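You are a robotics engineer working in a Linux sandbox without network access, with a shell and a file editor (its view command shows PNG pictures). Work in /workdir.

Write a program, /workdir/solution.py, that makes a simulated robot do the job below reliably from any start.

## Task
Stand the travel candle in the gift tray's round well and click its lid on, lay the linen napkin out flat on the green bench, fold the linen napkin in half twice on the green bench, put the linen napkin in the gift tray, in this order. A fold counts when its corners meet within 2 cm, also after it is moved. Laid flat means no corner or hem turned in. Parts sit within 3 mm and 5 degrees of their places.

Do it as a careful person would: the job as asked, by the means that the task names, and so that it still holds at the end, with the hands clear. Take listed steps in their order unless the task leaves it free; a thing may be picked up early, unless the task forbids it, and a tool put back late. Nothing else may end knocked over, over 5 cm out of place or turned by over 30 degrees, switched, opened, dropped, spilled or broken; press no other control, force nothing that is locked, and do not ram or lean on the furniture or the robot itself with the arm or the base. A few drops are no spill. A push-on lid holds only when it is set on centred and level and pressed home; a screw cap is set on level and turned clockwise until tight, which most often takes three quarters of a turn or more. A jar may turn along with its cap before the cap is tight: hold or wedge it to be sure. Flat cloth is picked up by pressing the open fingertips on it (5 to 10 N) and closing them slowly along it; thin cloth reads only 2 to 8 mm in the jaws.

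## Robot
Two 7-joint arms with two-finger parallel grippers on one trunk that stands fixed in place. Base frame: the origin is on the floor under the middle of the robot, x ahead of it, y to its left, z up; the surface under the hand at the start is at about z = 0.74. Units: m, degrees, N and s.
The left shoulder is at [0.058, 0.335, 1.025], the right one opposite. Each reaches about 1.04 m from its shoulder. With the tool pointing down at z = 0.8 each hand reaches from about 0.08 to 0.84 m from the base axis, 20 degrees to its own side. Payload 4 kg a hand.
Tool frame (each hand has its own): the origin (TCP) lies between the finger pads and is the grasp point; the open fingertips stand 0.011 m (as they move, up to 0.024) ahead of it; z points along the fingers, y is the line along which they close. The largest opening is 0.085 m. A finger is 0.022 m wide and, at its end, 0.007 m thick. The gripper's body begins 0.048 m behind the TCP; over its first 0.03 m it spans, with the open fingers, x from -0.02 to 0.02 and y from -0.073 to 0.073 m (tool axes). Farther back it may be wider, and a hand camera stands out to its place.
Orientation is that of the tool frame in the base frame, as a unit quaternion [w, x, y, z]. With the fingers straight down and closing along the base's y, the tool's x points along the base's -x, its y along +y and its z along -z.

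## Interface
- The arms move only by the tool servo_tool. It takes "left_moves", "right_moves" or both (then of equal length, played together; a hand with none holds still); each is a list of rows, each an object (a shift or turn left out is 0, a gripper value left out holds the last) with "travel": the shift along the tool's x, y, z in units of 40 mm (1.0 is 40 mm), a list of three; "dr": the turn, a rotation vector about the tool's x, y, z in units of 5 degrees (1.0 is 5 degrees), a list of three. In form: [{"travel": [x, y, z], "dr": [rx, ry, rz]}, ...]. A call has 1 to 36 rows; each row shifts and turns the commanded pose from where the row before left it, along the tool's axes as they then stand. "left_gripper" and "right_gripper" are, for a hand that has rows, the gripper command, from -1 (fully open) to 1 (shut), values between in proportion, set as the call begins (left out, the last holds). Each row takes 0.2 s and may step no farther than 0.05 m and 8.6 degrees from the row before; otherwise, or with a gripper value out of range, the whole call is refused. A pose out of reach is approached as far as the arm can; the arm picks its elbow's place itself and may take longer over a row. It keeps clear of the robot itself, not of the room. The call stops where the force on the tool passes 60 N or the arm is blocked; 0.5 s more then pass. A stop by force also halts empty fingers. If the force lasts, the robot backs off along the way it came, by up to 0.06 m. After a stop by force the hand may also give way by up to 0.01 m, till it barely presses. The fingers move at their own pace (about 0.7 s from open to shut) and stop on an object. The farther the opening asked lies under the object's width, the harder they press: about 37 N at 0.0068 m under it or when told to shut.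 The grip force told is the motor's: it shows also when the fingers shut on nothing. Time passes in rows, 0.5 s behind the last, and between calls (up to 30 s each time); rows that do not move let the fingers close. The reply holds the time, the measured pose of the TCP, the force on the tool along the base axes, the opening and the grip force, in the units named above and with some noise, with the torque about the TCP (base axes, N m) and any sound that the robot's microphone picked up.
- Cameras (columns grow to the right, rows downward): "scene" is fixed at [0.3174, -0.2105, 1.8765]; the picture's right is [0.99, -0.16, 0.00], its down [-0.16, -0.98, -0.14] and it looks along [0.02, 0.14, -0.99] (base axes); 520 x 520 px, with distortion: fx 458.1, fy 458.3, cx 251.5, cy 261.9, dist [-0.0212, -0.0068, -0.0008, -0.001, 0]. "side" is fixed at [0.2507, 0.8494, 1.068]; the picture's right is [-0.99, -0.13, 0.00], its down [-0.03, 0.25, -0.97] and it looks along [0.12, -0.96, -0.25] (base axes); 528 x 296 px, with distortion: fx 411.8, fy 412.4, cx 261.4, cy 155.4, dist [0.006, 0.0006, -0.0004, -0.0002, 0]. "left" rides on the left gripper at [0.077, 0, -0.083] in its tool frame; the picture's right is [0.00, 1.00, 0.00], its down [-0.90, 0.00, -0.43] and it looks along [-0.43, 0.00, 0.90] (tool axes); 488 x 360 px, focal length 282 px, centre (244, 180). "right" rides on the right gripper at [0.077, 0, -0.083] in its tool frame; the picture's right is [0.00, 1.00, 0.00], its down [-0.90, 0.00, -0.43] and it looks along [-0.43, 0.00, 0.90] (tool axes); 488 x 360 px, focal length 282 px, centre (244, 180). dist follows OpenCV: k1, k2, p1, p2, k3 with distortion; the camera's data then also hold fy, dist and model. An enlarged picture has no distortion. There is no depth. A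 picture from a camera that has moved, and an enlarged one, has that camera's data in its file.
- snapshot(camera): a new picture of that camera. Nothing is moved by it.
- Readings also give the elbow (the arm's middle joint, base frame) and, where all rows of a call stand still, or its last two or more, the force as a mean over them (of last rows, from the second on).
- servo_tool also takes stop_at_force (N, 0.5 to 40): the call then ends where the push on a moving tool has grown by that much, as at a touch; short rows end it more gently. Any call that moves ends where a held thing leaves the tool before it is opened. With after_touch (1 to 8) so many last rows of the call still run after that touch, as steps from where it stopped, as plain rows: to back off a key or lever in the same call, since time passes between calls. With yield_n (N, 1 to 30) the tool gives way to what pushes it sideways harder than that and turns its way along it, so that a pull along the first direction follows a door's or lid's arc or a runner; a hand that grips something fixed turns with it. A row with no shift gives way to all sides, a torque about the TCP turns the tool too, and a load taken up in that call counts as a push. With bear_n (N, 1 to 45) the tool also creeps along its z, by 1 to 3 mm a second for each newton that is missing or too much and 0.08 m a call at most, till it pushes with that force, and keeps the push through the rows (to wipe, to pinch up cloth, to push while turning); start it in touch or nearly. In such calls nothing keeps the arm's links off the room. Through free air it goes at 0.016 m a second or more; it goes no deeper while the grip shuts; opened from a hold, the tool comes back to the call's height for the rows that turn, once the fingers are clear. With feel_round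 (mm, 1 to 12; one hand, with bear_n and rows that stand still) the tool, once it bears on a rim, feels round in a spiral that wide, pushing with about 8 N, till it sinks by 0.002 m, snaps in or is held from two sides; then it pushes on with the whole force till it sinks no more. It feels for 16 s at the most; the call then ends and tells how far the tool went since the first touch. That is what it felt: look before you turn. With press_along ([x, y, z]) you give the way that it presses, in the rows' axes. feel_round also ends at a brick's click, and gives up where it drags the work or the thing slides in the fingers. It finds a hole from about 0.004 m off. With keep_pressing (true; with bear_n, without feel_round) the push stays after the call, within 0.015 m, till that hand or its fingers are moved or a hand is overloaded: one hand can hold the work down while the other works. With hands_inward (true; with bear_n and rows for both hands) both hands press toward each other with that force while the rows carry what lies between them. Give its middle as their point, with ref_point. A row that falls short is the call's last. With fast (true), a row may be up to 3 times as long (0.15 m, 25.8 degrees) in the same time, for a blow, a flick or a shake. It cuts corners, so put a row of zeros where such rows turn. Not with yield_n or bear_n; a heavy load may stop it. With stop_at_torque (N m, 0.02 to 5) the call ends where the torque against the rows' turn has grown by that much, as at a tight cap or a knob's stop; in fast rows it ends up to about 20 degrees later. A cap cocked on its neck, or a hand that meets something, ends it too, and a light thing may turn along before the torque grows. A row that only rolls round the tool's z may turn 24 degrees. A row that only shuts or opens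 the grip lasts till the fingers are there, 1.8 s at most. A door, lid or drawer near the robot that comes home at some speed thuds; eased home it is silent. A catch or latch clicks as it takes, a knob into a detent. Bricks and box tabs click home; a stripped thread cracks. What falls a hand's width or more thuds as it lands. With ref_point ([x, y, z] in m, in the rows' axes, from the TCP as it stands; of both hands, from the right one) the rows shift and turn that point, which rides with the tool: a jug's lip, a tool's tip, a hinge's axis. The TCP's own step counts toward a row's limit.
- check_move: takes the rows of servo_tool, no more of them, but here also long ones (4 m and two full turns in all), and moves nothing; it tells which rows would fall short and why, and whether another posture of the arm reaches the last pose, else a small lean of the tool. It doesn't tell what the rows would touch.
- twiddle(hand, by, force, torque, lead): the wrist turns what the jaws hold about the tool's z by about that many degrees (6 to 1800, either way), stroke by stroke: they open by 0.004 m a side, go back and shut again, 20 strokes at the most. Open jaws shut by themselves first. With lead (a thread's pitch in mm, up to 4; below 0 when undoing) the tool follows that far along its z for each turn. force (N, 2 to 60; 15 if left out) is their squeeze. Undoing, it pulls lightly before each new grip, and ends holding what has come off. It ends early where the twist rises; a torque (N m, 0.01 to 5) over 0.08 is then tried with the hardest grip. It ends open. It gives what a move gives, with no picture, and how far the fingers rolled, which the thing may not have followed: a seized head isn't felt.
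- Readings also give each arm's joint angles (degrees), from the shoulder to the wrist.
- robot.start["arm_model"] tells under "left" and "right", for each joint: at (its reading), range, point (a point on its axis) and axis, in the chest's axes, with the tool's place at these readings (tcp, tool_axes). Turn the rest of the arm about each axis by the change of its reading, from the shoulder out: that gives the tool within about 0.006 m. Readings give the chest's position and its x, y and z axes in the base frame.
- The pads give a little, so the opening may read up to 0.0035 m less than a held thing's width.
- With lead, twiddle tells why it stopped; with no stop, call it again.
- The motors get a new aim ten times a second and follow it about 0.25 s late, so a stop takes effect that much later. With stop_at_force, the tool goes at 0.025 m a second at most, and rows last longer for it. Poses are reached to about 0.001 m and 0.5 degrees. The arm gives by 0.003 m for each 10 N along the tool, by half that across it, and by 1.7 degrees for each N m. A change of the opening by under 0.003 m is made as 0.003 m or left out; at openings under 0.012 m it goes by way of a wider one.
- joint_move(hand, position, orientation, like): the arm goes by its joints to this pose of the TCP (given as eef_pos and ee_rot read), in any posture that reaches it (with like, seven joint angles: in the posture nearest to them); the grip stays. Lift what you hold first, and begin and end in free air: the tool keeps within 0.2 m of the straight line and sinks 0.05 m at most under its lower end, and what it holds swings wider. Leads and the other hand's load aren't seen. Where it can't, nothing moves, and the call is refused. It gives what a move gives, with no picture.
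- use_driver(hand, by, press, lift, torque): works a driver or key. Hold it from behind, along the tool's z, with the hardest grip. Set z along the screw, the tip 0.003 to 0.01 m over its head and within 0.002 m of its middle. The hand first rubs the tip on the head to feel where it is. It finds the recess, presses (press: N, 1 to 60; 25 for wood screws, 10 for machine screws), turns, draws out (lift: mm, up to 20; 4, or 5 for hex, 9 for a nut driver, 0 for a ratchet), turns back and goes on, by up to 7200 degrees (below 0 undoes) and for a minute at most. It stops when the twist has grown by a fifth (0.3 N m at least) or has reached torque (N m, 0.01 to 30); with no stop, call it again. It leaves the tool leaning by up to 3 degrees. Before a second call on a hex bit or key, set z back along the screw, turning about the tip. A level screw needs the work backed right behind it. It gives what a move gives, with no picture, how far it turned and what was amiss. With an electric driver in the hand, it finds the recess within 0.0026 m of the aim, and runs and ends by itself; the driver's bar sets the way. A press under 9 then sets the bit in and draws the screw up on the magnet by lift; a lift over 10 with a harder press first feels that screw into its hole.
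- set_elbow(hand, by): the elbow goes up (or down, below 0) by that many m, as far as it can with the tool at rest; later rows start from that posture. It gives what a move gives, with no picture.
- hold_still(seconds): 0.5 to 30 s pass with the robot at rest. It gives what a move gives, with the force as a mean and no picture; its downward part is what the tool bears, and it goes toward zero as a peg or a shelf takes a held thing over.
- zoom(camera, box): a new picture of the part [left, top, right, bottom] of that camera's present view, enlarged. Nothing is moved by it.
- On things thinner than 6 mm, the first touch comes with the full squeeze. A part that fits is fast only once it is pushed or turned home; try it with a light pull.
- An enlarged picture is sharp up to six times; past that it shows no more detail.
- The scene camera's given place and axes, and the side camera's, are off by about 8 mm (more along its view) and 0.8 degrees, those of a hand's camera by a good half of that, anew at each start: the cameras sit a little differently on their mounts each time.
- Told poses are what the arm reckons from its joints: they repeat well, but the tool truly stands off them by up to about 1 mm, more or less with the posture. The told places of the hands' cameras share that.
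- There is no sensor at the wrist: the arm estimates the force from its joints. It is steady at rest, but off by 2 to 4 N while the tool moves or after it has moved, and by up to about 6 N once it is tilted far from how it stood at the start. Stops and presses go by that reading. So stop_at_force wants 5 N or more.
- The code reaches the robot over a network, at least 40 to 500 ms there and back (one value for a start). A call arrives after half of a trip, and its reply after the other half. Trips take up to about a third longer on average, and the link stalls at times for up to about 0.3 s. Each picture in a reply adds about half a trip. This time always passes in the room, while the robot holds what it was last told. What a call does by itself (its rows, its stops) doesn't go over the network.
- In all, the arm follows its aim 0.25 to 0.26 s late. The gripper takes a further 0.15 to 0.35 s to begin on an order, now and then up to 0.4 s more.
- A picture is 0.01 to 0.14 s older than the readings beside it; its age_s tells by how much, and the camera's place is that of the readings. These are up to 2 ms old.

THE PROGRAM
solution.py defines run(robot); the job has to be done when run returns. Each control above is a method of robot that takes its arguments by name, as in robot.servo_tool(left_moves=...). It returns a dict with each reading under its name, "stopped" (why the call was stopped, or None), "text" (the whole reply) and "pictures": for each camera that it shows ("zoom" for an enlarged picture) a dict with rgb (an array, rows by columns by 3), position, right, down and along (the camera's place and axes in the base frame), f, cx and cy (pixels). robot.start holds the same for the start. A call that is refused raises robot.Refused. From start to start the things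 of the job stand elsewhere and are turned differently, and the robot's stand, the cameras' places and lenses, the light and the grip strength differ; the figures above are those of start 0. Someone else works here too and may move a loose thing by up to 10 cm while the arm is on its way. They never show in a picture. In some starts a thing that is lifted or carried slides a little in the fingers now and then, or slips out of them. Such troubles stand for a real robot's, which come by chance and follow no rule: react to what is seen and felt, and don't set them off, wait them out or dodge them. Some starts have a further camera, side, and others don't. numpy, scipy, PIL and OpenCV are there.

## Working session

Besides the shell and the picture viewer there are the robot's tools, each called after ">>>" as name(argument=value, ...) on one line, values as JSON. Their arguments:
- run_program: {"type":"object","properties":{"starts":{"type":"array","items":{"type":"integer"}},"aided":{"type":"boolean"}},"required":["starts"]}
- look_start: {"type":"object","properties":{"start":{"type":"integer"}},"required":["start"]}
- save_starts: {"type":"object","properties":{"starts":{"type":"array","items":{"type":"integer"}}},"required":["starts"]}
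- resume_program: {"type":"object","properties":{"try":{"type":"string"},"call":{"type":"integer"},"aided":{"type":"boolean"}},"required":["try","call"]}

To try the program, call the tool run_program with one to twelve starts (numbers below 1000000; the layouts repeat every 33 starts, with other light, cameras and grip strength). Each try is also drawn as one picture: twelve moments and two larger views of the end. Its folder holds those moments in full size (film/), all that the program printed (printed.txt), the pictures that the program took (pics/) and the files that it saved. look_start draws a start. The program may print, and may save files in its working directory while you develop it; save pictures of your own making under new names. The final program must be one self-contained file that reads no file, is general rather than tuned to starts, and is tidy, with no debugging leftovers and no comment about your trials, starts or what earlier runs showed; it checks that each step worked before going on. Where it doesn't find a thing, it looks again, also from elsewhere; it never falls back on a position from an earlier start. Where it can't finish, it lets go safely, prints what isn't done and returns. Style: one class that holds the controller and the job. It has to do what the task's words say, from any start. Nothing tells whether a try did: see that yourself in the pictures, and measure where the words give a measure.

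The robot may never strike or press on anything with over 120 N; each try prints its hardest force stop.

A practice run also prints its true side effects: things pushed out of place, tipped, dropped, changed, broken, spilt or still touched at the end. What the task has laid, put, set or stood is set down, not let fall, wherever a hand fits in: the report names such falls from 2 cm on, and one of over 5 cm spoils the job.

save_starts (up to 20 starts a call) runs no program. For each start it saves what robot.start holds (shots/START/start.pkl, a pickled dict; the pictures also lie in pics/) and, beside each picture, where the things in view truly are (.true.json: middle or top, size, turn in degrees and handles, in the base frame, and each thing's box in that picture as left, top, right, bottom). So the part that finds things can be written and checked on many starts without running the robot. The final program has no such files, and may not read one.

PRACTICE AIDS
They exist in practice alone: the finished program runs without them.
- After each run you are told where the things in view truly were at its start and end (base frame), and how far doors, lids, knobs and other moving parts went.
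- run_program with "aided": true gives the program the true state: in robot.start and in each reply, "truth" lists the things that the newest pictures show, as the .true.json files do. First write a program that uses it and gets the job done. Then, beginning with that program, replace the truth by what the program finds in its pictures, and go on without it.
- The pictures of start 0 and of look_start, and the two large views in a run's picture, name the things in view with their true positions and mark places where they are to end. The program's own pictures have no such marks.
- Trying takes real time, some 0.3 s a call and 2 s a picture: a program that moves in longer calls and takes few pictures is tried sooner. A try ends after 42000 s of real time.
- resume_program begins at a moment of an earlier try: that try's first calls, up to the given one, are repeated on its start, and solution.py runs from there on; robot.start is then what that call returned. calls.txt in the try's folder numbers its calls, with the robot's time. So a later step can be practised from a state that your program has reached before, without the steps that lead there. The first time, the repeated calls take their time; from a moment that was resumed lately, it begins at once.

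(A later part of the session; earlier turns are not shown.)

```bash
cd /workdir; ls; wc -l src/*.py; cat src/a_head.py
```

```text
an1.py
an10.py
an11.py
an12.py
an13.py
an14.py
an15.py
an16.py
an17.py
an18.py
an19.py
an2.py
an20.py
an21.py
an22.py
an23.py
an24.py
an25.py
an26.py
an27.py
an3.py
an4.py
an5.py
an6.py
an7.py
an8.py
an9.py
build.sh
cal005.pkl
ch.py
ch2.py
cl.sh
cv.py
ds
ds.py
f3.py
fake.py
final.sh
h.py
h2.py
h3.py
h9.py
heaps.py
host.sh
lg.sh
lib.py
live
live.sh
mont.py
mv.py
old
pics
pk.py
pl.py
pn.py
rl.py
rows26.pkl
runs
shots
sm.sh
sm2.sh
sn.py
solution.py
src
st.py
start0
state.py
sum.sh
t1.py
t2.py
t3.py
t4.py
t5.py
t6.py
tr.py
trials.pkl
trials22.pkl
v
zz.py
   171 src/a_head.py
   230 src/b_see.py
   168 src/c_cloth.py
   305 src/d_job.py
    70 src/dev.py
   470 src/e_job.py
   127 src/x_cloth1.py
    16 src/x_cloth10.py
    98 src/x_cloth11.py
   143 src/x_cloth2.py
   113 src/x_cloth3.py
    90 src/x_cloth4.py
    95 src/x_cloth5.py
    25 src/x_cloth6.py
    22 src/x_cloth7.py
    20 src/x_cloth8.py
   145 src/x_cloth9.py
    32 src/x_e1.py
    28 src/x_exp.py
    24 src/x_host.py
    64 src/x_live.py
   100 src/x_log.py
     4 src/x_run.py
     3 src/x_state.py
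  2563 total
"""Packs the gift tray: candle into its well, lid clicked on, napkin spread, folded twice and laid in.

Everything is found with the two hand cameras. A pose is the 6-vector (x, y, z, yaw, lean x, lean y):
at yaw 0 the fingers point down and close along the base's y, with the camera on the robot's side.
"""
import contextlib
import itertools
import math

import cv2
import numpy as np
from scipy.ndimage import gaussian_filter1d, minimum_filter1d
from scipy.optimize import least_squares
from scipy.spatial import cKDTree
from scipy.spatial.transform import Rotation

HANDS = ('left', 'right')
SIDE = {'left': 1, 'right': -1}
SHOULDER = {'left': np.array([0.058, 0.335, 1.025]), 'right': np.array([0.058, -0.335, 1.025])}
UPPER_ARM, FOREARM, WRIST_TO_TCP = 0.421, 0.314, 0.309
WRIST_NEAREST, WRIST_FARTHEST = 0.25, 0.71
FINGERS_DOWN = np.diag([-1.0, 1.0, -1.0])
# The widest opening, the opening from which cloth is pinched, and how far the fingers reach over a crease.
WIDEST, PINCH, BITE = 0.085, 0.046, 0.03
# Balls that cover fingers, knuckles, camera and wrist: x, y, z in the tool's axes, and the radius.
HAND_BALLS = np.array([[0, 0.025, 0, 0.02], [0, -0.025, 0, 0.02], [0, 0.047, -0.06, 0.025], [0, -0.047, -0.06, 0.025],
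                       [0.08, 0.035, -0.1, 0.028], [0.08, -0.035, -0.1, 0.028], [0, 0, -0.11, 0.045],
                       [0, 0, -0.17, 0.047], [0, 0, -0.24, 0.05], [0, 0, -WRIST_TO_TCP, 0.062]])

PATIENCE = 3300  # s after which no new attempt is begun
BENCH = 0.74
BENCH_RIM = 0.014  # from the bench's front edge to its green mat
FREE_AIR = 0.89  # a height of the TCP that is clear of all things on the bench
CELL = 0.002
NAPKIN_SIDE = 0.338
WHOLE_HEM = 0.145  # half the distance of two hands that hold a whole hem
RIDGE = 0.065  # how high the crease is lifted so that both layers rise
TWO_LAYERS, BUNCHED = 0.0022, 0.006  # the openings over which the jaws hold two layers, and more than a ridge
OPENED = 0.095  # the area from which the napkin is no longer a heap
# By how much the outline of the napkin may be too small, too large and hollow: flat, folded once, folded twice.
SHORTFALL, EXCESS, HOLLOW = (0.006, 0.012, 0.012), (0.009, 0.009, 0.007), (0.013, 0.021, 0.019)
TRAY_SIZE = np.array([0.294, 0.222])
TRAY_TOP, TRAY_FLOOR = 0.764, 0.745
WELL_OFFSET, COMPARTMENT_OFFSET, COMPARTMENT_SIDE = 0.111, -0.033, 0.21
# Round things. radius, far_drop, contrast: the edge that the camera follows; bias: how much too far away
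# shading makes it look. width, height: the size. tips: how high over its foot the fingertips take it.
# seat: what it goes on or into. floor, rim, over: the height of its foot when it is seated, when it is
# caught on the seat's rim, and when it is carried over the seat.
ROUND = {
    'candle': {'radius': 0.023, 'far_drop': 0.005, 'contrast': 0.4, 'bias': 0.0008, 'width': 0.049, 'height': 0.040,
               'tips': 0.0225, 'seat': 'well', 'floor': 0.748, 'rim': TRAY_TOP, 'over': 0.78},
    'lid': {'radius': 0.0257, 'far_drop': 0.0, 'contrast': 0.4, 'bias': -0.0004, 'width': 0.054, 'height': 0.012,
            'tips': 0.0015, 'seat': 'candle', 'floor': 0.778, 'rim': 0.788, 'over': 0.805},
    'well': {'radius': 0.026, 'far_drop': 0.0, 'contrast': 0.25, 'bias': -0.001},
}


# ---------------------------------------------------------------------------------- geometry

def length(v):
    return float(np.linalg.norm(v))


def unit(v):
    return np.asarray(v, float) / max(length(v), 1e-9)


def heading(v):
    return math.degrees(math.atan2(v[1], v[0]))


def wrap(angle):
    return (angle + 180) % 360 - 180


def toward(angle):
    return np.array([math.cos(math.radians(angle)), math.sin(math.radians(angle))])


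def turned(v, angle):
    return length(v) * toward(heading(v) + angle)


def pose(xy, z, yaw, lean=(0.0, 0.0)):
    return np.array([xy[0], xy[1], z, yaw, lean[0], lean[1]], float)


def shifted(p, xy=(0.0, 0.0), z=0.0):
    return p + pose(xy, z, 0)


def axes(p):
    """The tool's axes at a pose, as columns."""
    lean = Rotation.from_rotvec([p[5], -p[4], 0.0], degrees=True)
    return (lean * Rotation.from_euler('z', p[3], degrees=True)).as_matrix() @ FINGERS_DOWN


def reaching(hand, xy, z, yaw, way=None, lean=(0.0, 0.0)):
    """The pose at this place, leaning (outward, or along the way) no more than the arm needs to get there."""
    out = np.append(xy[:2], z) - SHOULDER[hand]
    steps = np.array(sorted(range(-20, 71), key=abs))[:, None]
    leans = lean + steps * (unit(out[:2]) if way is None else math.copysign(1, way @ out[:2]) * way)
    tilt = np.radians(np.linalg.norm(leans, axis=1, keepdims=True))
    fingers = np.hstack([np.radians(leans) * np.sinc(tilt / np.pi), -np.cos(tilt)])
    wrist = np.linalg.norm(out - WRIST_TO_TCP * fingers, axis=1)
    fits = (wrist > WRIST_NEAREST) & (wrist < WRIST_FARTHEST)
    return pose(xy, z, yaw, leans[fits.argmax() if fits.any() else -1])


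def lifted(hand, p):
    return p if p[2] >= FREE_AIR else reaching(hand, p, FREE_AIR, p[3], lean=p[4:])


def elbow_up(hand, p):
    """Joint angles near those of the posture with the elbow up and a little out."""
    azimuth = SIDE[hand] * heading(p[:2] - SHOULDER[hand][:2])
    return [-azimuth - 20, 35, -30, 85, 20, 65, wrap(azimuth - SIDE[hand] * p[3] + 180)]


def arm_balls(hand, p):
    """Balls that cover the hand and the forearm at a pose, with the elbow up."""
    centres = p[:3] + HAND_BALLS[:, :3] @ axes(p).T
    arm = centres[-1] - SHOULDER[hand]
    along = (length(arm) ** 2 + UPPER_ARM ** 2 - FOREARM ** 2) / (2 * length(arm))
    up = unit([0, 0, 1] - unit(arm)[2] * unit(arm)) * math.sqrt(max(UPPER_ARM ** 2 - along ** 2, 0))
    forearm = np.linspace(SHOULDER[hand] + along * unit(arm) + up, centres[-1], 4, endpoint=False)
    return np.column_stack([np.vstack([centres, forearm]), np.append(HAND_BALLS[:, 3], [0.06] * 4)])


def gap(balls, others):
    return (np.linalg.norm(balls[:, None, :3] - others[:, :3], axis=2) - balls[:, 3:] - others[:, 3]).min()


def kept_apart(poses_at, least):
    """The hands' poses, as poses_at gives them for the smallest lean apart that keeps them clear of each other."""
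    for splay in least + np.arange(0, 21, 2):
        poses = poses_at(splay)
        if len(poses) < 2 or gap(*(arm_balls(hand, p) for hand, p in poses.items())) > 0.008:
            break
    return poses


def tip_ahead(width):
    """How far the fingertips stand ahead of the TCP at an opening."""
    return float(np.interp(width, [0.0, 0.03, 0.05, 0.06, WIDEST], [0.0245, 0.0235, 0.0205, 0.0185, 0.011]))


def touching(hand, xy, yaw, height=0.0, lean=(0.0, 0.0)):
    """The pose that puts the shut fingertips at this height over a point of the bench."""
    p = reaching(hand, xy, BENCH + height + tip_ahead(0), yaw, lean=lean)
    tips = axes(p)[:, 2] * tip_ahead(0)
    return pose(xy - tips[:2], BENCH + height - tips[2] + 0.011 * abs(axes(p)[2, 0]), yaw, p[4:])


def pinching(hand, xy, yaw, opening, lean=(0.0, 0.0)):
    """The pose from which both open fingertips, level with each other, come down round a point of the bench."""
    p = reaching(hand, xy, BENCH + tip_ahead(opening), yaw, toward(yaw), lean)
    tool = axes(p)
    tips = tool[:, 2] * (tip_ahead(opening) + 0.006) - 0.011 * np.clip(tool[2, 0] / 0.08, -1, 1) * tool[:, 0]
    return pose(xy - tips[:2], BENCH - tips[2], yaw, p[4:])


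def grid(low, high, cell, z):
    x, y = np.meshgrid(np.arange(low[0], high[0], cell), np.arange(low[1], high[1], cell), indexing='ij')
    return np.stack([x, y, np.full_like(x, z)], -1)


def grid_around(middle, span, cell, z):
    return grid(np.asarray(middle[:2]) - span, np.asarray(middle[:2]) + span + cell / 2, cell, z)
```

```bash
cd /workdir; cat src/e_job.py
```

```text
    # ------------------------------------------------------------------- handling the cloth

    def tips(self, hand):
        """The middle of the fingertips, with its height counted from the bench."""
        p = self.at(hand)
        return p[:3] + axes(p)[:, 2] * tip_ahead(self.width(hand)) - [0, 0, BENCH]

    def has_cloth(self, hand):
        return 0.0005 < self.width(hand) < 0.02

    def park(self, hand):
        self.go({hand: pose((0.36, SIDE[hand] * 0.42), 1.0, SIDE[hand] * 200)})

    def off_tray(self, points):
        """How far points of the bench lie from the tray."""
        local = (points[..., :2] - self.tray) @ np.array([self.tray_axis, turned(self.tray_axis, 90)]).T
        return (np.abs(local) - TRAY_SIZE / 2).max(-1)

    def compartment(self):
        return self.tray + COMPARTMENT_OFFSET * self.tray_axis

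    def workplace(self):
        """The middle of the place for the spread napkin: beside the tray, where both hands reach."""
        return np.array([max(self.front + 0.205, 0.525), max(self.tray[1] + TRAY_SIZE[1] / 2 + 0.225, 0.0)])

    def see_napkin(self):
        """The napkin on the bench, seen from two sides."""
        def find(views, middle, span, cell):
            points = grid_around(middle, span, cell, BENCH + 0.002)
            return find_napkin(views, points, self.off_tray(points) > 0.012)

        for _ in range(5):
            middle = self.napkin
            both = {h: reaching(h, middle + [0, SIDE[h] * 0.13], 1.06, SIDE[h] * 265) for h in HANDS}
            if length(middle - SHOULDER['right'][:2]) < 0.78 and middle[1] < 0.22 and self.try_go(both, WIDEST):
                views = [self.look(hand) for hand in HANDS]
            else:
                views = []
                self.park('right')
                for aside in (0.1, -0.1):
                    self.go({'left': reaching('left', middle + [-0.03, aside], 1.07, 180, lean=(10, 0))}, WIDEST)
                    views.append(self.look('left'))
            found = find(views, middle, 0.4, 0.0015) or self.survey(lambda view: find([view], view['at'], 0.6, CELL))
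            if found is None:
                break
            self.napkin = frame(found['outline']).mean(0)
            if length(self.napkin - middle) < (0.15 if found['whole'] else 0.03):
                return found
        raise RuntimeError('the napkin is not found')

    def gather(self, grips):
        """Comes down to each hand's pose and closes the fingers along the cloth; tells whether every hand has it."""
        self.move({hand: shifted(p, z=0.006) for hand, p in grips.items()}, 0.02)
        self.move(grips, 0.006)
        self.hold(grips, 6, bear_n=8)
        self.hold(grips, 2, bear_n=8, width=0.005)
        self.squeeze(grips)
        return all(self.has_cloth(hand) for hand in grips)

    def pinch(self, grips, opening=PINCH):
        """Pinches up the cloth from each hand's pose, and tells whether every hand has it; else lets it go."""
        if self.try_go({hand: shifted(p, z=0.04) for hand, p in grips.items()}, opening) and self.gather(grips):
            return True
        self.release(grips, opening)
        return False

    def squeeze(self, hands):
        """Shuts the fingers on the cloth; those that stop with a light grip take it anew."""
        self.hold(hands, width=0)
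        weak = [hand for hand in hands if self.now[hand + '_grasp_force'] < 7]
        if weak:
            self.hold(weak, width=max(map(self.width, weak)) + 0.003)
            self.hold(weak, width=0)

    def release(self, hands, opening=PINCH):
        self.hold(hands, width=opening)
        self.move({hand: lifted(hand, self.at(hand)) for hand in hands})

    def stroke(self, shifts, **options):
        """Shifts the hands over the bench while their fingertips press on it."""
        self.move({hand: shifted(self.at(hand), xy) for hand, xy in shifts.items()}, 0.006, rows=4, bear_n=6, **options)

    def stance(self, hands):
        """How the cloth is held: x, y and height of the middle between the hands, the heading of the line from
        the right hand to the left (a single hand's yaw), and half their distance."""
        first, last = self.tips(hands[0]), self.tips(hands[-1])
        angle = 90 + wrap(heading(first - last) - 90) if len(hands) > 1 else self.at(hands[0])[3]
        return np.array([*(first + last) / 2, angle, length((first - last)[:2]) / 2])

    def sweep(self, hands, stances, step=0.03, **options):
        """Takes the hands that hold the cloth through the stances, and tells whether they all still have it."""
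        stances = [self.stance(hands), *map(np.array, stances)]
        steps = np.vstack([np.linspace(a, b, 7)[1:] for a, b in zip(stances, stances[1:])])
        start, paths = {hand: SIDE[hand] * self.at(hand)[3] for hand in hands}, {hand: [] for hand in hands}
        for x, y, z, angle, half in steps:
            yaws = {hand: SIDE[hand] * np.clip(yaw + SIDE[hand] * (angle - stances[0][3]), min(yaw, 50), max(yaw, 290))
                    for hand, yaw in start.items()}
            lean, way = [np.interp(x, [0.12, 0.31], [-35, 0]), 0], toward(angle)
            poses = kept_apart(lambda splay: {
                h: touching(h, [x, y] + SIDE[h] * half * way, yaws[h], z, lean - SIDE[h] * splay * way) for h in hands},
                np.interp(half, [0.08, 0.11], [10, 0]) * (len(hands) - 1))
            for hand in hands:
                paths[hand].append(poses[hand])
        self.move(paths, step, **options)
        return all(self.has_cloth(hand) for hand in hands)

    # ------------------------------------------------------------------ spreading the napkin

    def pinches(self, hand, outline, point, angle, opening):
        """The ways to pinch near a point of the outline, as (cost, pose); angle is the yaw that suits best."""
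        ways = []
        for turn in np.arange(0, 180, 22.5):
            spot, off = pinch_spot(outline, point, toward(angle + turn + 90), opening)
            for yaw in angle + turn + np.arange(-540, 361, 180):
                p = pinching(hand, spot, yaw, opening)
                later = SIDE[hand] * (yaw + 90 - angle)
                if 30 < SIDE[hand] * yaw < 295 and length(p[4:]) < 45 and self.off_tray(spot) > opening / 2 + 0.02:
                    ways.append((off + 0.025 * abs(math.sin(math.radians(turn))) + length(p[4:]) / 2500
                                 + max(abs(later - 170) - 120, 0) / 2000, p))
        return ways

    def choose_grips(self, napkin, opening, shunned, sideways):
        """Where to pinch next: away from the shunned points and, if sideways, rather at a side of the last lay.

        Gives the hands' poses; the way along x that lays the napkin down without turning it over, or 0 for a
        heap; and whether both hands take the edge that trailed last.
        """
        outline = napkin['outline']
        trailing = (outline[:, 0] * self.laid).max() - outline[:, 0] * self.laid
        opened, spread = area(outline) > OPENED, area(outline) > 0.05
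        weights = (0, 5) if opened else (-4, 5) if sideways else (2, 5)
        pairs = [(score - 0.5 * sum(length(v['at'] - m) < 0.06 for v in (a, b) for m in shunned), a, b)
                 for score, a, b in ranked_pairs(napkin, trailing, weights)]
        pairs = sorted(pairs, key=lambda pair: -pair[0])[:10]
        best, choice = pairs[0][0] - 2.2 if pairs else 0, None
        for score, a, b in pairs:
            for ends, way in (((a, b), -1), ((b, a), 1)):
                angle = 90 + wrap(heading(ends[0]['at'] - ends[1]['at']) - 90)
                merit = score - (abs(angle - 90) / 170) ** 2 + way * (0.4 if opened else 0.2 * spread)
                if abs(angle - 90) > 105 or merit - 0.7 < best:
                    continue
                ways = [[(cost, p, arm_balls(h, p)) for cost, p in self.pinches(h, outline, v['at'], angle, opening)]
                        for h, v in zip(HANDS, ends)]
                for (cost, p, balls), (other_cost, q, others) in itertools.product(*ways):
                    worth = merit - 10 * (cost + other_cost)
                    if worth > best and length((p - q)[:2]) > 0.145 and gap(balls, others) > 0.012:
                        best, choice = worth, ({'left': p, 'right': q}, way * spread,
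                                               trailing[[a['index'], b['index']]].min() > 0.12)
        if choice:
            return choice
        single = [(cost - 0.05 * v['square'] + 0.05 * sum(length(v['at'] - m) < 0.06 for m in shunned), hand, p)
                  for v in vertices(outline) for hand in HANDS
                  for cost, p in self.pinches(hand, outline, v['at'], 90, opening)]
        if not single:
            raise RuntimeError('the napkin lies out of reach')
        _, hand, p = min(single, key=lambda way: way[0])
        return {hand: p}, 0, False

    def over_edge(self, hanging, end):
        """The way (x, height) that lowers cloth of this length beyond the bench's front edge and draws it onto
        the bench from there, so that no hem can turn under."""
        edge = self.front - BENCH_RIM
        back = min(0.06, edge - 0.15)
        return [(edge - back, hanging + 0.03), (edge - back / 2, 0.65 * hanging), (edge + 0.37 * hanging, 0.47 * hanging),
                (min(edge + hanging + 0.04, end - 0.025), 0.03)]

    def trail_out(self, hands, way):
        """Lifts the pinched napkin, stretches it between the hands and lays it down by drawing it along x.

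        Gives half the distance between the hands, or None where a hand loses the cloth.
        """
        (x, y), now = self.workplace(), self.stance(hands)
        angle, half = 90 if len(hands) > 1 else now[3], max(now[4] - 0.006, 0)
        near, rise = max(x - 0.26, 0.28), 0.16 if self.off_tray(now) > 0 else 0.38
        if not self.sweep(hands, [(*now[:2], rise, now[3], half), (x + 0.04 if way < 0 else near, y, 0.38, angle, half)], 0.04):
            return None
        if len(hands) > 1:
            now = self.stance(hands)
            if not self.sweep(hands, [(*now[:4], 0.24)], 0.002 if now[4] > 0.12 else 0.003, stop_at_force=5):
                return None
            half = self.stance(hands)[4] - 0.003
        y += max(half - 0.165, 0)
        neat = way and half < 0.175
        way, height = way if neat else 1, 0.325 if neat and half > WHOLE_HEM else 0.41
        end = x + (0.14 * way + 0.02 if neat else 0.2 if len(hands) > 1 else 0.25)
        start = end + 0.39 if way < 0 else near
        path = [(start, height), (start + 0.12 * way, min(height - 0.04, 0.33)), (end - 0.02 * way, 0.033), (end + 0.01 * way, 0.025)]
        if neat and way > 0:
            path = self.over_edge(max(height - 0.03, 0.33), end) + path[-1:]
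        path = [(at, y, z, angle, half) for at, z in path]
        if not (self.sweep(hands, path[:1], 0.035) and self.sweep(hands, path[1:])):
            return None
        self.sweep(hands, [(end, y, 0.002 if neat else 0.012, angle, half)], 0.006)
        if neat:
            self.hold(hands, 4, bear_n=6)
            self.stroke(dict.fromkeys(hands, (0.012 * way, 0)), width=PINCH)
            self.stroke({hand: (0.018 * way, SIDE[hand] * 0.004) for hand in hands})
        self.held = [self.tips(hand)[:2] - [0.02 * way, 0] for hand in hands]
        self.release(hands)
        self.napkin, self.laid = np.array([x + 0.02 + 0.02 * way, y]), way
        return half

    def lay_anew(self, hands, way):
        """Lays the pinched napkin out, with one hand if the other loses it; gives half the hands' distance."""
        hands = list(hands)
        while hands:
            half = self.trail_out(hands, way if len(hands) > 1 else 0)
            if half is not None:
                return half
            for hand in [h for h in hands if not self.has_cloth(h)]:
                hands.remove(hand)
                self.release([hand])
                self.park(hand)
        self.laid = 0
        return 0

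    def draw(self, outline, side):
        """Draws the napkin a little toward one side of its frame, which rolls out what is tucked under behind."""
        box = frame(outline)
        middle, ends = box.mean(0), np.roll(box, -side, 0)[:2]
        way = unit(ends.mean(0) - middle)
        places = ({'left': ends[0], 'right': ends[1]}, {'right': ends.mean(0)},
                  {'left': ends[1], 'right': ends[0]}, {'left': ends.mean(0)})[side]
        room = (outline[:, 0].min() - self.front, self.off_tray(outline).min(), 0.082, 0.1)[side] - 0.022
        shift, poses = np.clip(room, 0.012, 0.078) * way, {}
        for hand, place in places.items():
            spot = pinch_spot(outline, place + 0.033 * unit(middle - place), toward(0), 0.008)[0]
            poses[hand] = shifted(touching(hand, spot + shift * (side == 2), SIDE[hand] * 265, 0.004), -shift * (side == 2))
        self.go({hand: shifted(p, z=0.03) for hand, p in poses.items()}, 0.04 * (side % 2))
        self.move(poses, 0.009)
        self.hold(poses, 6, bear_n=6)
        self.stroke({hand: shift + [0, SIDE[hand] * 0.004] for hand in poses})
        self.move({hand: lifted(hand, self.at(hand)) for hand in poses})
        self.napkin = middle + shift

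    def iron(self, outline):
        """Strokes outward just over the places where the square is not full, which turns back what stands up."""
        middle = frame(outline).mean(0)
        for rim, edge in sorted(flaws(outline), key=lambda flaw: flaw[0][1]):
            hand = HANDS[int(rim[1] < min(middle[1], 0.15))]
            other, out = HANDS[hand == 'left'], unit(rim - edge)
            start, end = 2 * edge - rim - 0.018 * out, rim - 0.011 * out
            if self.off_tray(end) < 0.02:
                continue
            if SIDE[other] * (self.at(other)[1] - middle[1]) < 0.28:
                self.move({other: [lifted(other, self.at(other)),
                                   reaching(other, (0.45, middle[1] + SIDE[other] * 0.3), 1.0, self.at(other)[3])]})
            path = [touching(hand, xy, SIDE[hand] * 265, z) for xy, z in ((start, 0.035), (start, 0.005), (end, 0.005))]
            self.move({hand: [pose(self.at(hand), max(self.at(hand)[2], path[0][2]), path[0][3], self.at(hand)[4:]), path[0]]}, width=0)
            self.move({hand: path[1:]}, 0.009)
            self.hold([hand], 4, bear_n=5)
            self.move({hand: shifted(self.at(hand), z=0.04)})

    def touch_up(self, outline, touches):
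        """Draws or irons a napkin that lies nearly flat, if that isn't among the touches yet; tells whether it did."""
        lacks = np.roll(cKDTree(outline).query(square_rim(outline))[0].mean(1), 2) + [0, 0, 0, 0.001]
        lacks[[side for side in touches if side != 'iron']] = 0
        if not touches or lacks.max() > 0.007:
            touches.append(int(lacks.argmax()) if touches else 2 if self.laid < 0 else 0)
            self.draw(outline, touches[-1])
        elif 'iron' not in touches and 0 < len(flaws(outline)) < 6:
            touches.append('iron')
            self.iron(outline)
        else:
            return False
        return True

    def spread_napkin(self, napkin):
        """Works the napkin open till it lies as a full square, and gives its outline then."""
        missed, touches, before, sideways = [], [], 0, False
        while self.now['time_s'] < PATIENCE:
            outline = napkin['outline']
            if is_folded(outline, 0) and hollow(outline) < (0.008, 0.0105, HOLLOW[0])[min(len(touches), 2)]:
                return outline
            short, long = sides(frame(outline))
            nearly = short > 0.275 and long > 0.325 and area(outline) > 0.93 * short * long
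            if not (nearly and self.touch_up(outline, touches)):
                opening, touches = PINCH + 0.008 * min(len(missed), 2), []
                stalled = self.held if not nearly and abs(area(outline) - before) < 0.004 else []
                grips, way, trailed = self.choose_grips(napkin, opening, missed + 2 * stalled, sideways)
                for hand in set(HANDS) - set(grips):
                    self.park(hand)
                if self.pinch(grips, opening):
                    half = self.lay_anew(grips, way)
                    missed, before, sideways = [], area(outline), way and trailed and half < WHOLE_HEM
                else:
                    missed += [p[:2] for p in grips.values()]
            napkin = self.see_napkin()
        raise RuntimeError('the napkin does not come to lie flat')

    # --------------------------------------------------------------- folding and packing it

    def yaw_for(self, hand, angle):
        """The yaw, angle or its opposite, that has the camera outward or ahead."""
        return min(angle + np.arange(-540, 541, 180), key=lambda yaw: abs(SIDE[hand] * yaw - 210))

    def fold(self, hems):
        """Lifts the pinched middle line till both halves hang free, and lays them down to end at x = hems."""
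        now, y, hanging = self.stance(HANDS), max(self.workplace()[1], 0.02), (NAPKIN_SIDE - PINCH) / 2
        half, end = now[4] - 0.002, hems + hanging
        lift = [(*now[:2], 0.1, now[3], half), (now[0] - 0.04, now[1], hanging + 0.034, now[3], half)]
        path = [(x, y, z, 90, half) for x, z in self.over_edge(hanging + 0.009, end) + [(end, 0.004)]]
        if self.sweep(HANDS, lift, 0.025) and self.sweep(HANDS, path[:1], 0.025) and self.sweep(HANDS, path[1:], 0.018):
            self.sweep(HANDS, [(end + 0.032, *path[-1][1:])], 0.007, width=0.035)
            self.move({hand: lifted(hand, self.at(hand)) for hand in HANDS})
            self.napkin, self.laid = np.array([hems + NAPKIN_SIDE / 4, y]), 0
        else:
            self.lay_anew(HANDS, 0)

    def fold_once(self, outline):
        """Takes the middles of the left and the right hem, and folds."""
        box = frame(outline)
        ends = [box[[0, 3]].mean(0), box[[1, 2]].mean(0)]
        across = heading(ends[0] - ends[1])
        if self.pinch({hand: pinching(hand, end - SIDE[hand] * 0.012 * toward(across), self.yaw_for(hand, across), PINCH)
                       for hand, end in zip(HANDS, ends)}):
            self.fold(max(self.front + 0.03, 0.39))

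    def fold_again(self, outline):
        """Pinches the crease and lifts it, which raises a ridge in both layers; takes that at the hems, and folds."""
        crease, hem = middle_line(outline)
        out, span = unit(crease - hem), length(crease - hem) - 0.013
        slack = span - math.sqrt(span ** 2 - RIDGE * (RIDGE + PINCH))
        left, right = kept_apart(lambda splay: {
            'left': pinching('left', crease - 0.013 * out, heading(out) + 180, PINCH, -splay * out),
            'right': pinching('right', hem + 0.012 * out, heading(out) - 180, PINCH, splay * out)},
            np.interp(self.front, [0.4, 0.46], [12, 17])).values()
        if not (self.try_go({'left': shifted(left, z=0.04), 'right': shifted(right, -0.008 * out, 0.03)}, PINCH)
                and self.gather({'left': left})):
            self.release(HANDS)
            return
        self.move({'left': shifted(left, -slack * out, RIDGE)}, 0.015)
        self.gather({'right': right})
        self.move({'left': shifted(left, z=0.05), 'right': shifted(self.at('right'), z=0.05)}, 0.015)
        if TWO_LAYERS < self.width('right') < BUNCHED:
            self.fold(self.front + 0.05)
        else:
            self.lay_anew(HANDS, 0)

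    def scoop(self, edge, out, yaw):
        """One finger holds the folded napkin down while the other pushes its crease up against it."""
        opening = BITE + 0.009
        p = pinching('right', edge + (opening / 2 - BITE) * out, yaw, opening, -3.5 * out)
        self.go({'right': shifted(p, z=0.04)}, opening)
        self.move({'right': shifted(p, z=0.012)}, 0.02)
        self.move({'right': shifted(p, z=0.002)}, 0.005)
        self.hold(['right'], 7, bear_n=8)
        start = self.at('right')
        for width in [*np.arange(opening - 0.008, 0.014, -0.007), 0.005]:
            xy = start[:2] - (opening - max(width, 0.008)) / 2 * out
            self.move({'right': shifted(self.at('right'), xy - self.at('right')[:2])}, rows=2, bear_n=8, width=width)
        self.squeeze(['right'])
        return self.width('right') > TWO_LAYERS

    def unscoop(self, out):
        """Sets the scooped crease down and lets it go, with the inner finger staying where it is."""
        self.hold(['right'], 5, bear_n=5)
        for width in np.linspace(self.width('right'), 0.024, 3)[1:]:
            shift = (width - self.width('right')) / 2 * out
            self.move({'right': shifted(self.at('right'), shift)}, rows=2, bear_n=5, width=width)
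        self.move({'right': lifted('right', self.at('right'))})

    def unfold(self, outline, corner, floor=BENCH):
        """Pinches the folded napkin at the corner where the hems meet and lays it out anew; tells whether it did."""
        box = frame(outline)
        out = unit(box[corner] - box.mean(0))
        spot = pinch_spot(outline, box[corner] - 0.04 * out, out, PINCH)[0]
        grip = pinching('right', spot, self.yaw_for('right', heading(out) + 90), PINCH)
        self.park('left')
        if not self.pinch({'right': shifted(grip, z=floor - BENCH + 0.002)}):
            return False
        self.lay_anew(['right'], 0)
        return True

    def look_into_tray(self):
        self.go({'right': reaching('right', self.compartment() - [0.03, 0], 1.0, -180, lean=(10, 0))}, WIDEST)
        return self.look('right')

    def see_in_tray(self, empty):
        """The outline of the napkin in the tray, given a view of the empty tray; or None."""
        points = grid_around(self.compartment(), 0.16, 0.001, TRAY_FLOOR + 0.005)
        return find_newcomer(empty, self.look_into_tray(), points)

    def within_tray(self, outline):
        """The outline as far as it lies between the compartment's walls."""
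        ways = np.array([self.tray_axis, turned(self.tray_axis, 90)])
        local = (outline - self.compartment()) @ ways.T
        return self.compartment() + np.clip(local, -COMPARTMENT_SIDE / 2, COMPARTMENT_SIDE / 2) @ ways

    def is_packed(self, outline):
        return is_folded(outline, 2) and np.abs(outline - self.within_tray(outline)).max() < 0.005

    def draw_into_tray(self, outline):
        """Draws the folded napkin by its crease over the rim into the tray; tells whether the hand got hold of it."""
        middle, way = self.compartment(), turned(self.tray_axis, 90)
        way, box = -np.sign(way[1]) * way, frame(outline)
        out = turned(unit(box[3] - box[2]), -90)
        edge = outline[np.linalg.norm(outline - box[2:].mean(0), axis=1).argmin()]
        turn, yaw, ahead = wrap(heading(way) - heading(out)), heading(out) - 90, NAPKIN_SIDE / 4 - BITE + 0.004
        if not self.scoop(edge, out, yaw):
            self.unscoop(out)
            return False
        centre, gate, path = box.mean(0), middle - 0.19 * way, []
        bend = centre + out * cross(gate - centre, way) / cross(out, way)
        for t in np.linspace(0.1, 1, 10):
            on_curve, swung = (1 - t) ** 2 * centre + 2 * t * (1 - t) * bend + t ** 2 * gate, turn * min(1.3 * t, 1)
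            path.append((*(on_curve + (ahead + 0.01) * turned(out, swung)), min(0.02 + 0.1 * t, 0.055), yaw + swung, 0))
        inward = [(*(middle + s * way), z, yaw + turn, 0)
                  for s, z in ((-0.06, 0.055), (0, 0.028), (ahead - 0.01, 0.014), (ahead, 0.013))]
        if self.sweep(['right'], path, 0.015) and self.sweep(['right'], inward, 0.015):
            self.unscoop(way)
        else:
            self.release(['right'])
        self.napkin = (centre + self.tips('right')[:2]) / 2
        return True

    def put_in_tray(self, outline):
        """Puts the folded napkin in the tray and tells whether it lies neatly there; if not, takes it out again."""
        self.park('left')
        self.locate_tray()
        empty = self.look_into_tray()
        outline = self.see_in_tray(empty) if self.draw_into_tray(outline) else None
        if outline is not None and self.is_packed(outline):
            return True
        while outline is not None and self.now['time_s'] < PATIENCE:
            outline = None if self.unfold(self.within_tray(outline), 0, TRAY_FLOOR) else self.see_in_tray(empty)
        return False

    def pack_napkin(self):
        """Spreads the napkin, folds it twice and puts it in the tray; whatever comes out untidy is done anew."""
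        self.napkin = self.workplace() + [0.1, 0.3]
        napkin = self.see_napkin()
        while self.now['time_s'] < PATIENCE:
            self.fold_once(self.spread_napkin(napkin))
            napkin = self.see_napkin()
            for _ in range(3):
                if is_folded(napkin['outline'], 1):
                    self.fold_again(napkin['outline'])
                    napkin = self.see_napkin()
            if is_folded(napkin['outline'], 2):
                if self.put_in_tray(napkin['outline']):
                    return
                napkin = self.see_napkin()
            if not self.laid and sides(frame(napkin['outline']))[1] < 0.26:
                self.unfold(napkin['outline'], 1)
                napkin = self.see_napkin()
        raise RuntimeError('the napkin does not come to lie neatly folded in the tray')

    # ------------------------------------------------------------------------- the whole job

    def stand_back(self):
        """Sets down whatever a hand still holds, and lifts the open hands clear."""
        for hand in HANDS:
            if self.width(hand) > 0.0005 and self.now[hand + '_grasp_force'] > 5:
                here = self.at(hand)
                self.move({hand: shifted(here, z=BENCH + 0.025 - here[2])}, 0.005, stop_at_force=6)
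            self.let_go(hand)

    def run(self):
        steps = [('stand the candle in the well', self.stand_candle), ('click its lid on', self.close_candle),
                 ('lay the napkin flat, fold it twice and put it in the tray', self.pack_napkin)]
        for k, (_, step) in enumerate(steps):
            try:
                step()
            except (RuntimeError, self.robot.Refused) as trouble:
                print(f'Stopped: {trouble}. Not done: {"; ".join(name for name, _ in steps[k:])}.')
                self.stand_back()
                return
        print('The candle stands closed in the well, and the napkin lies folded in the tray.')
```

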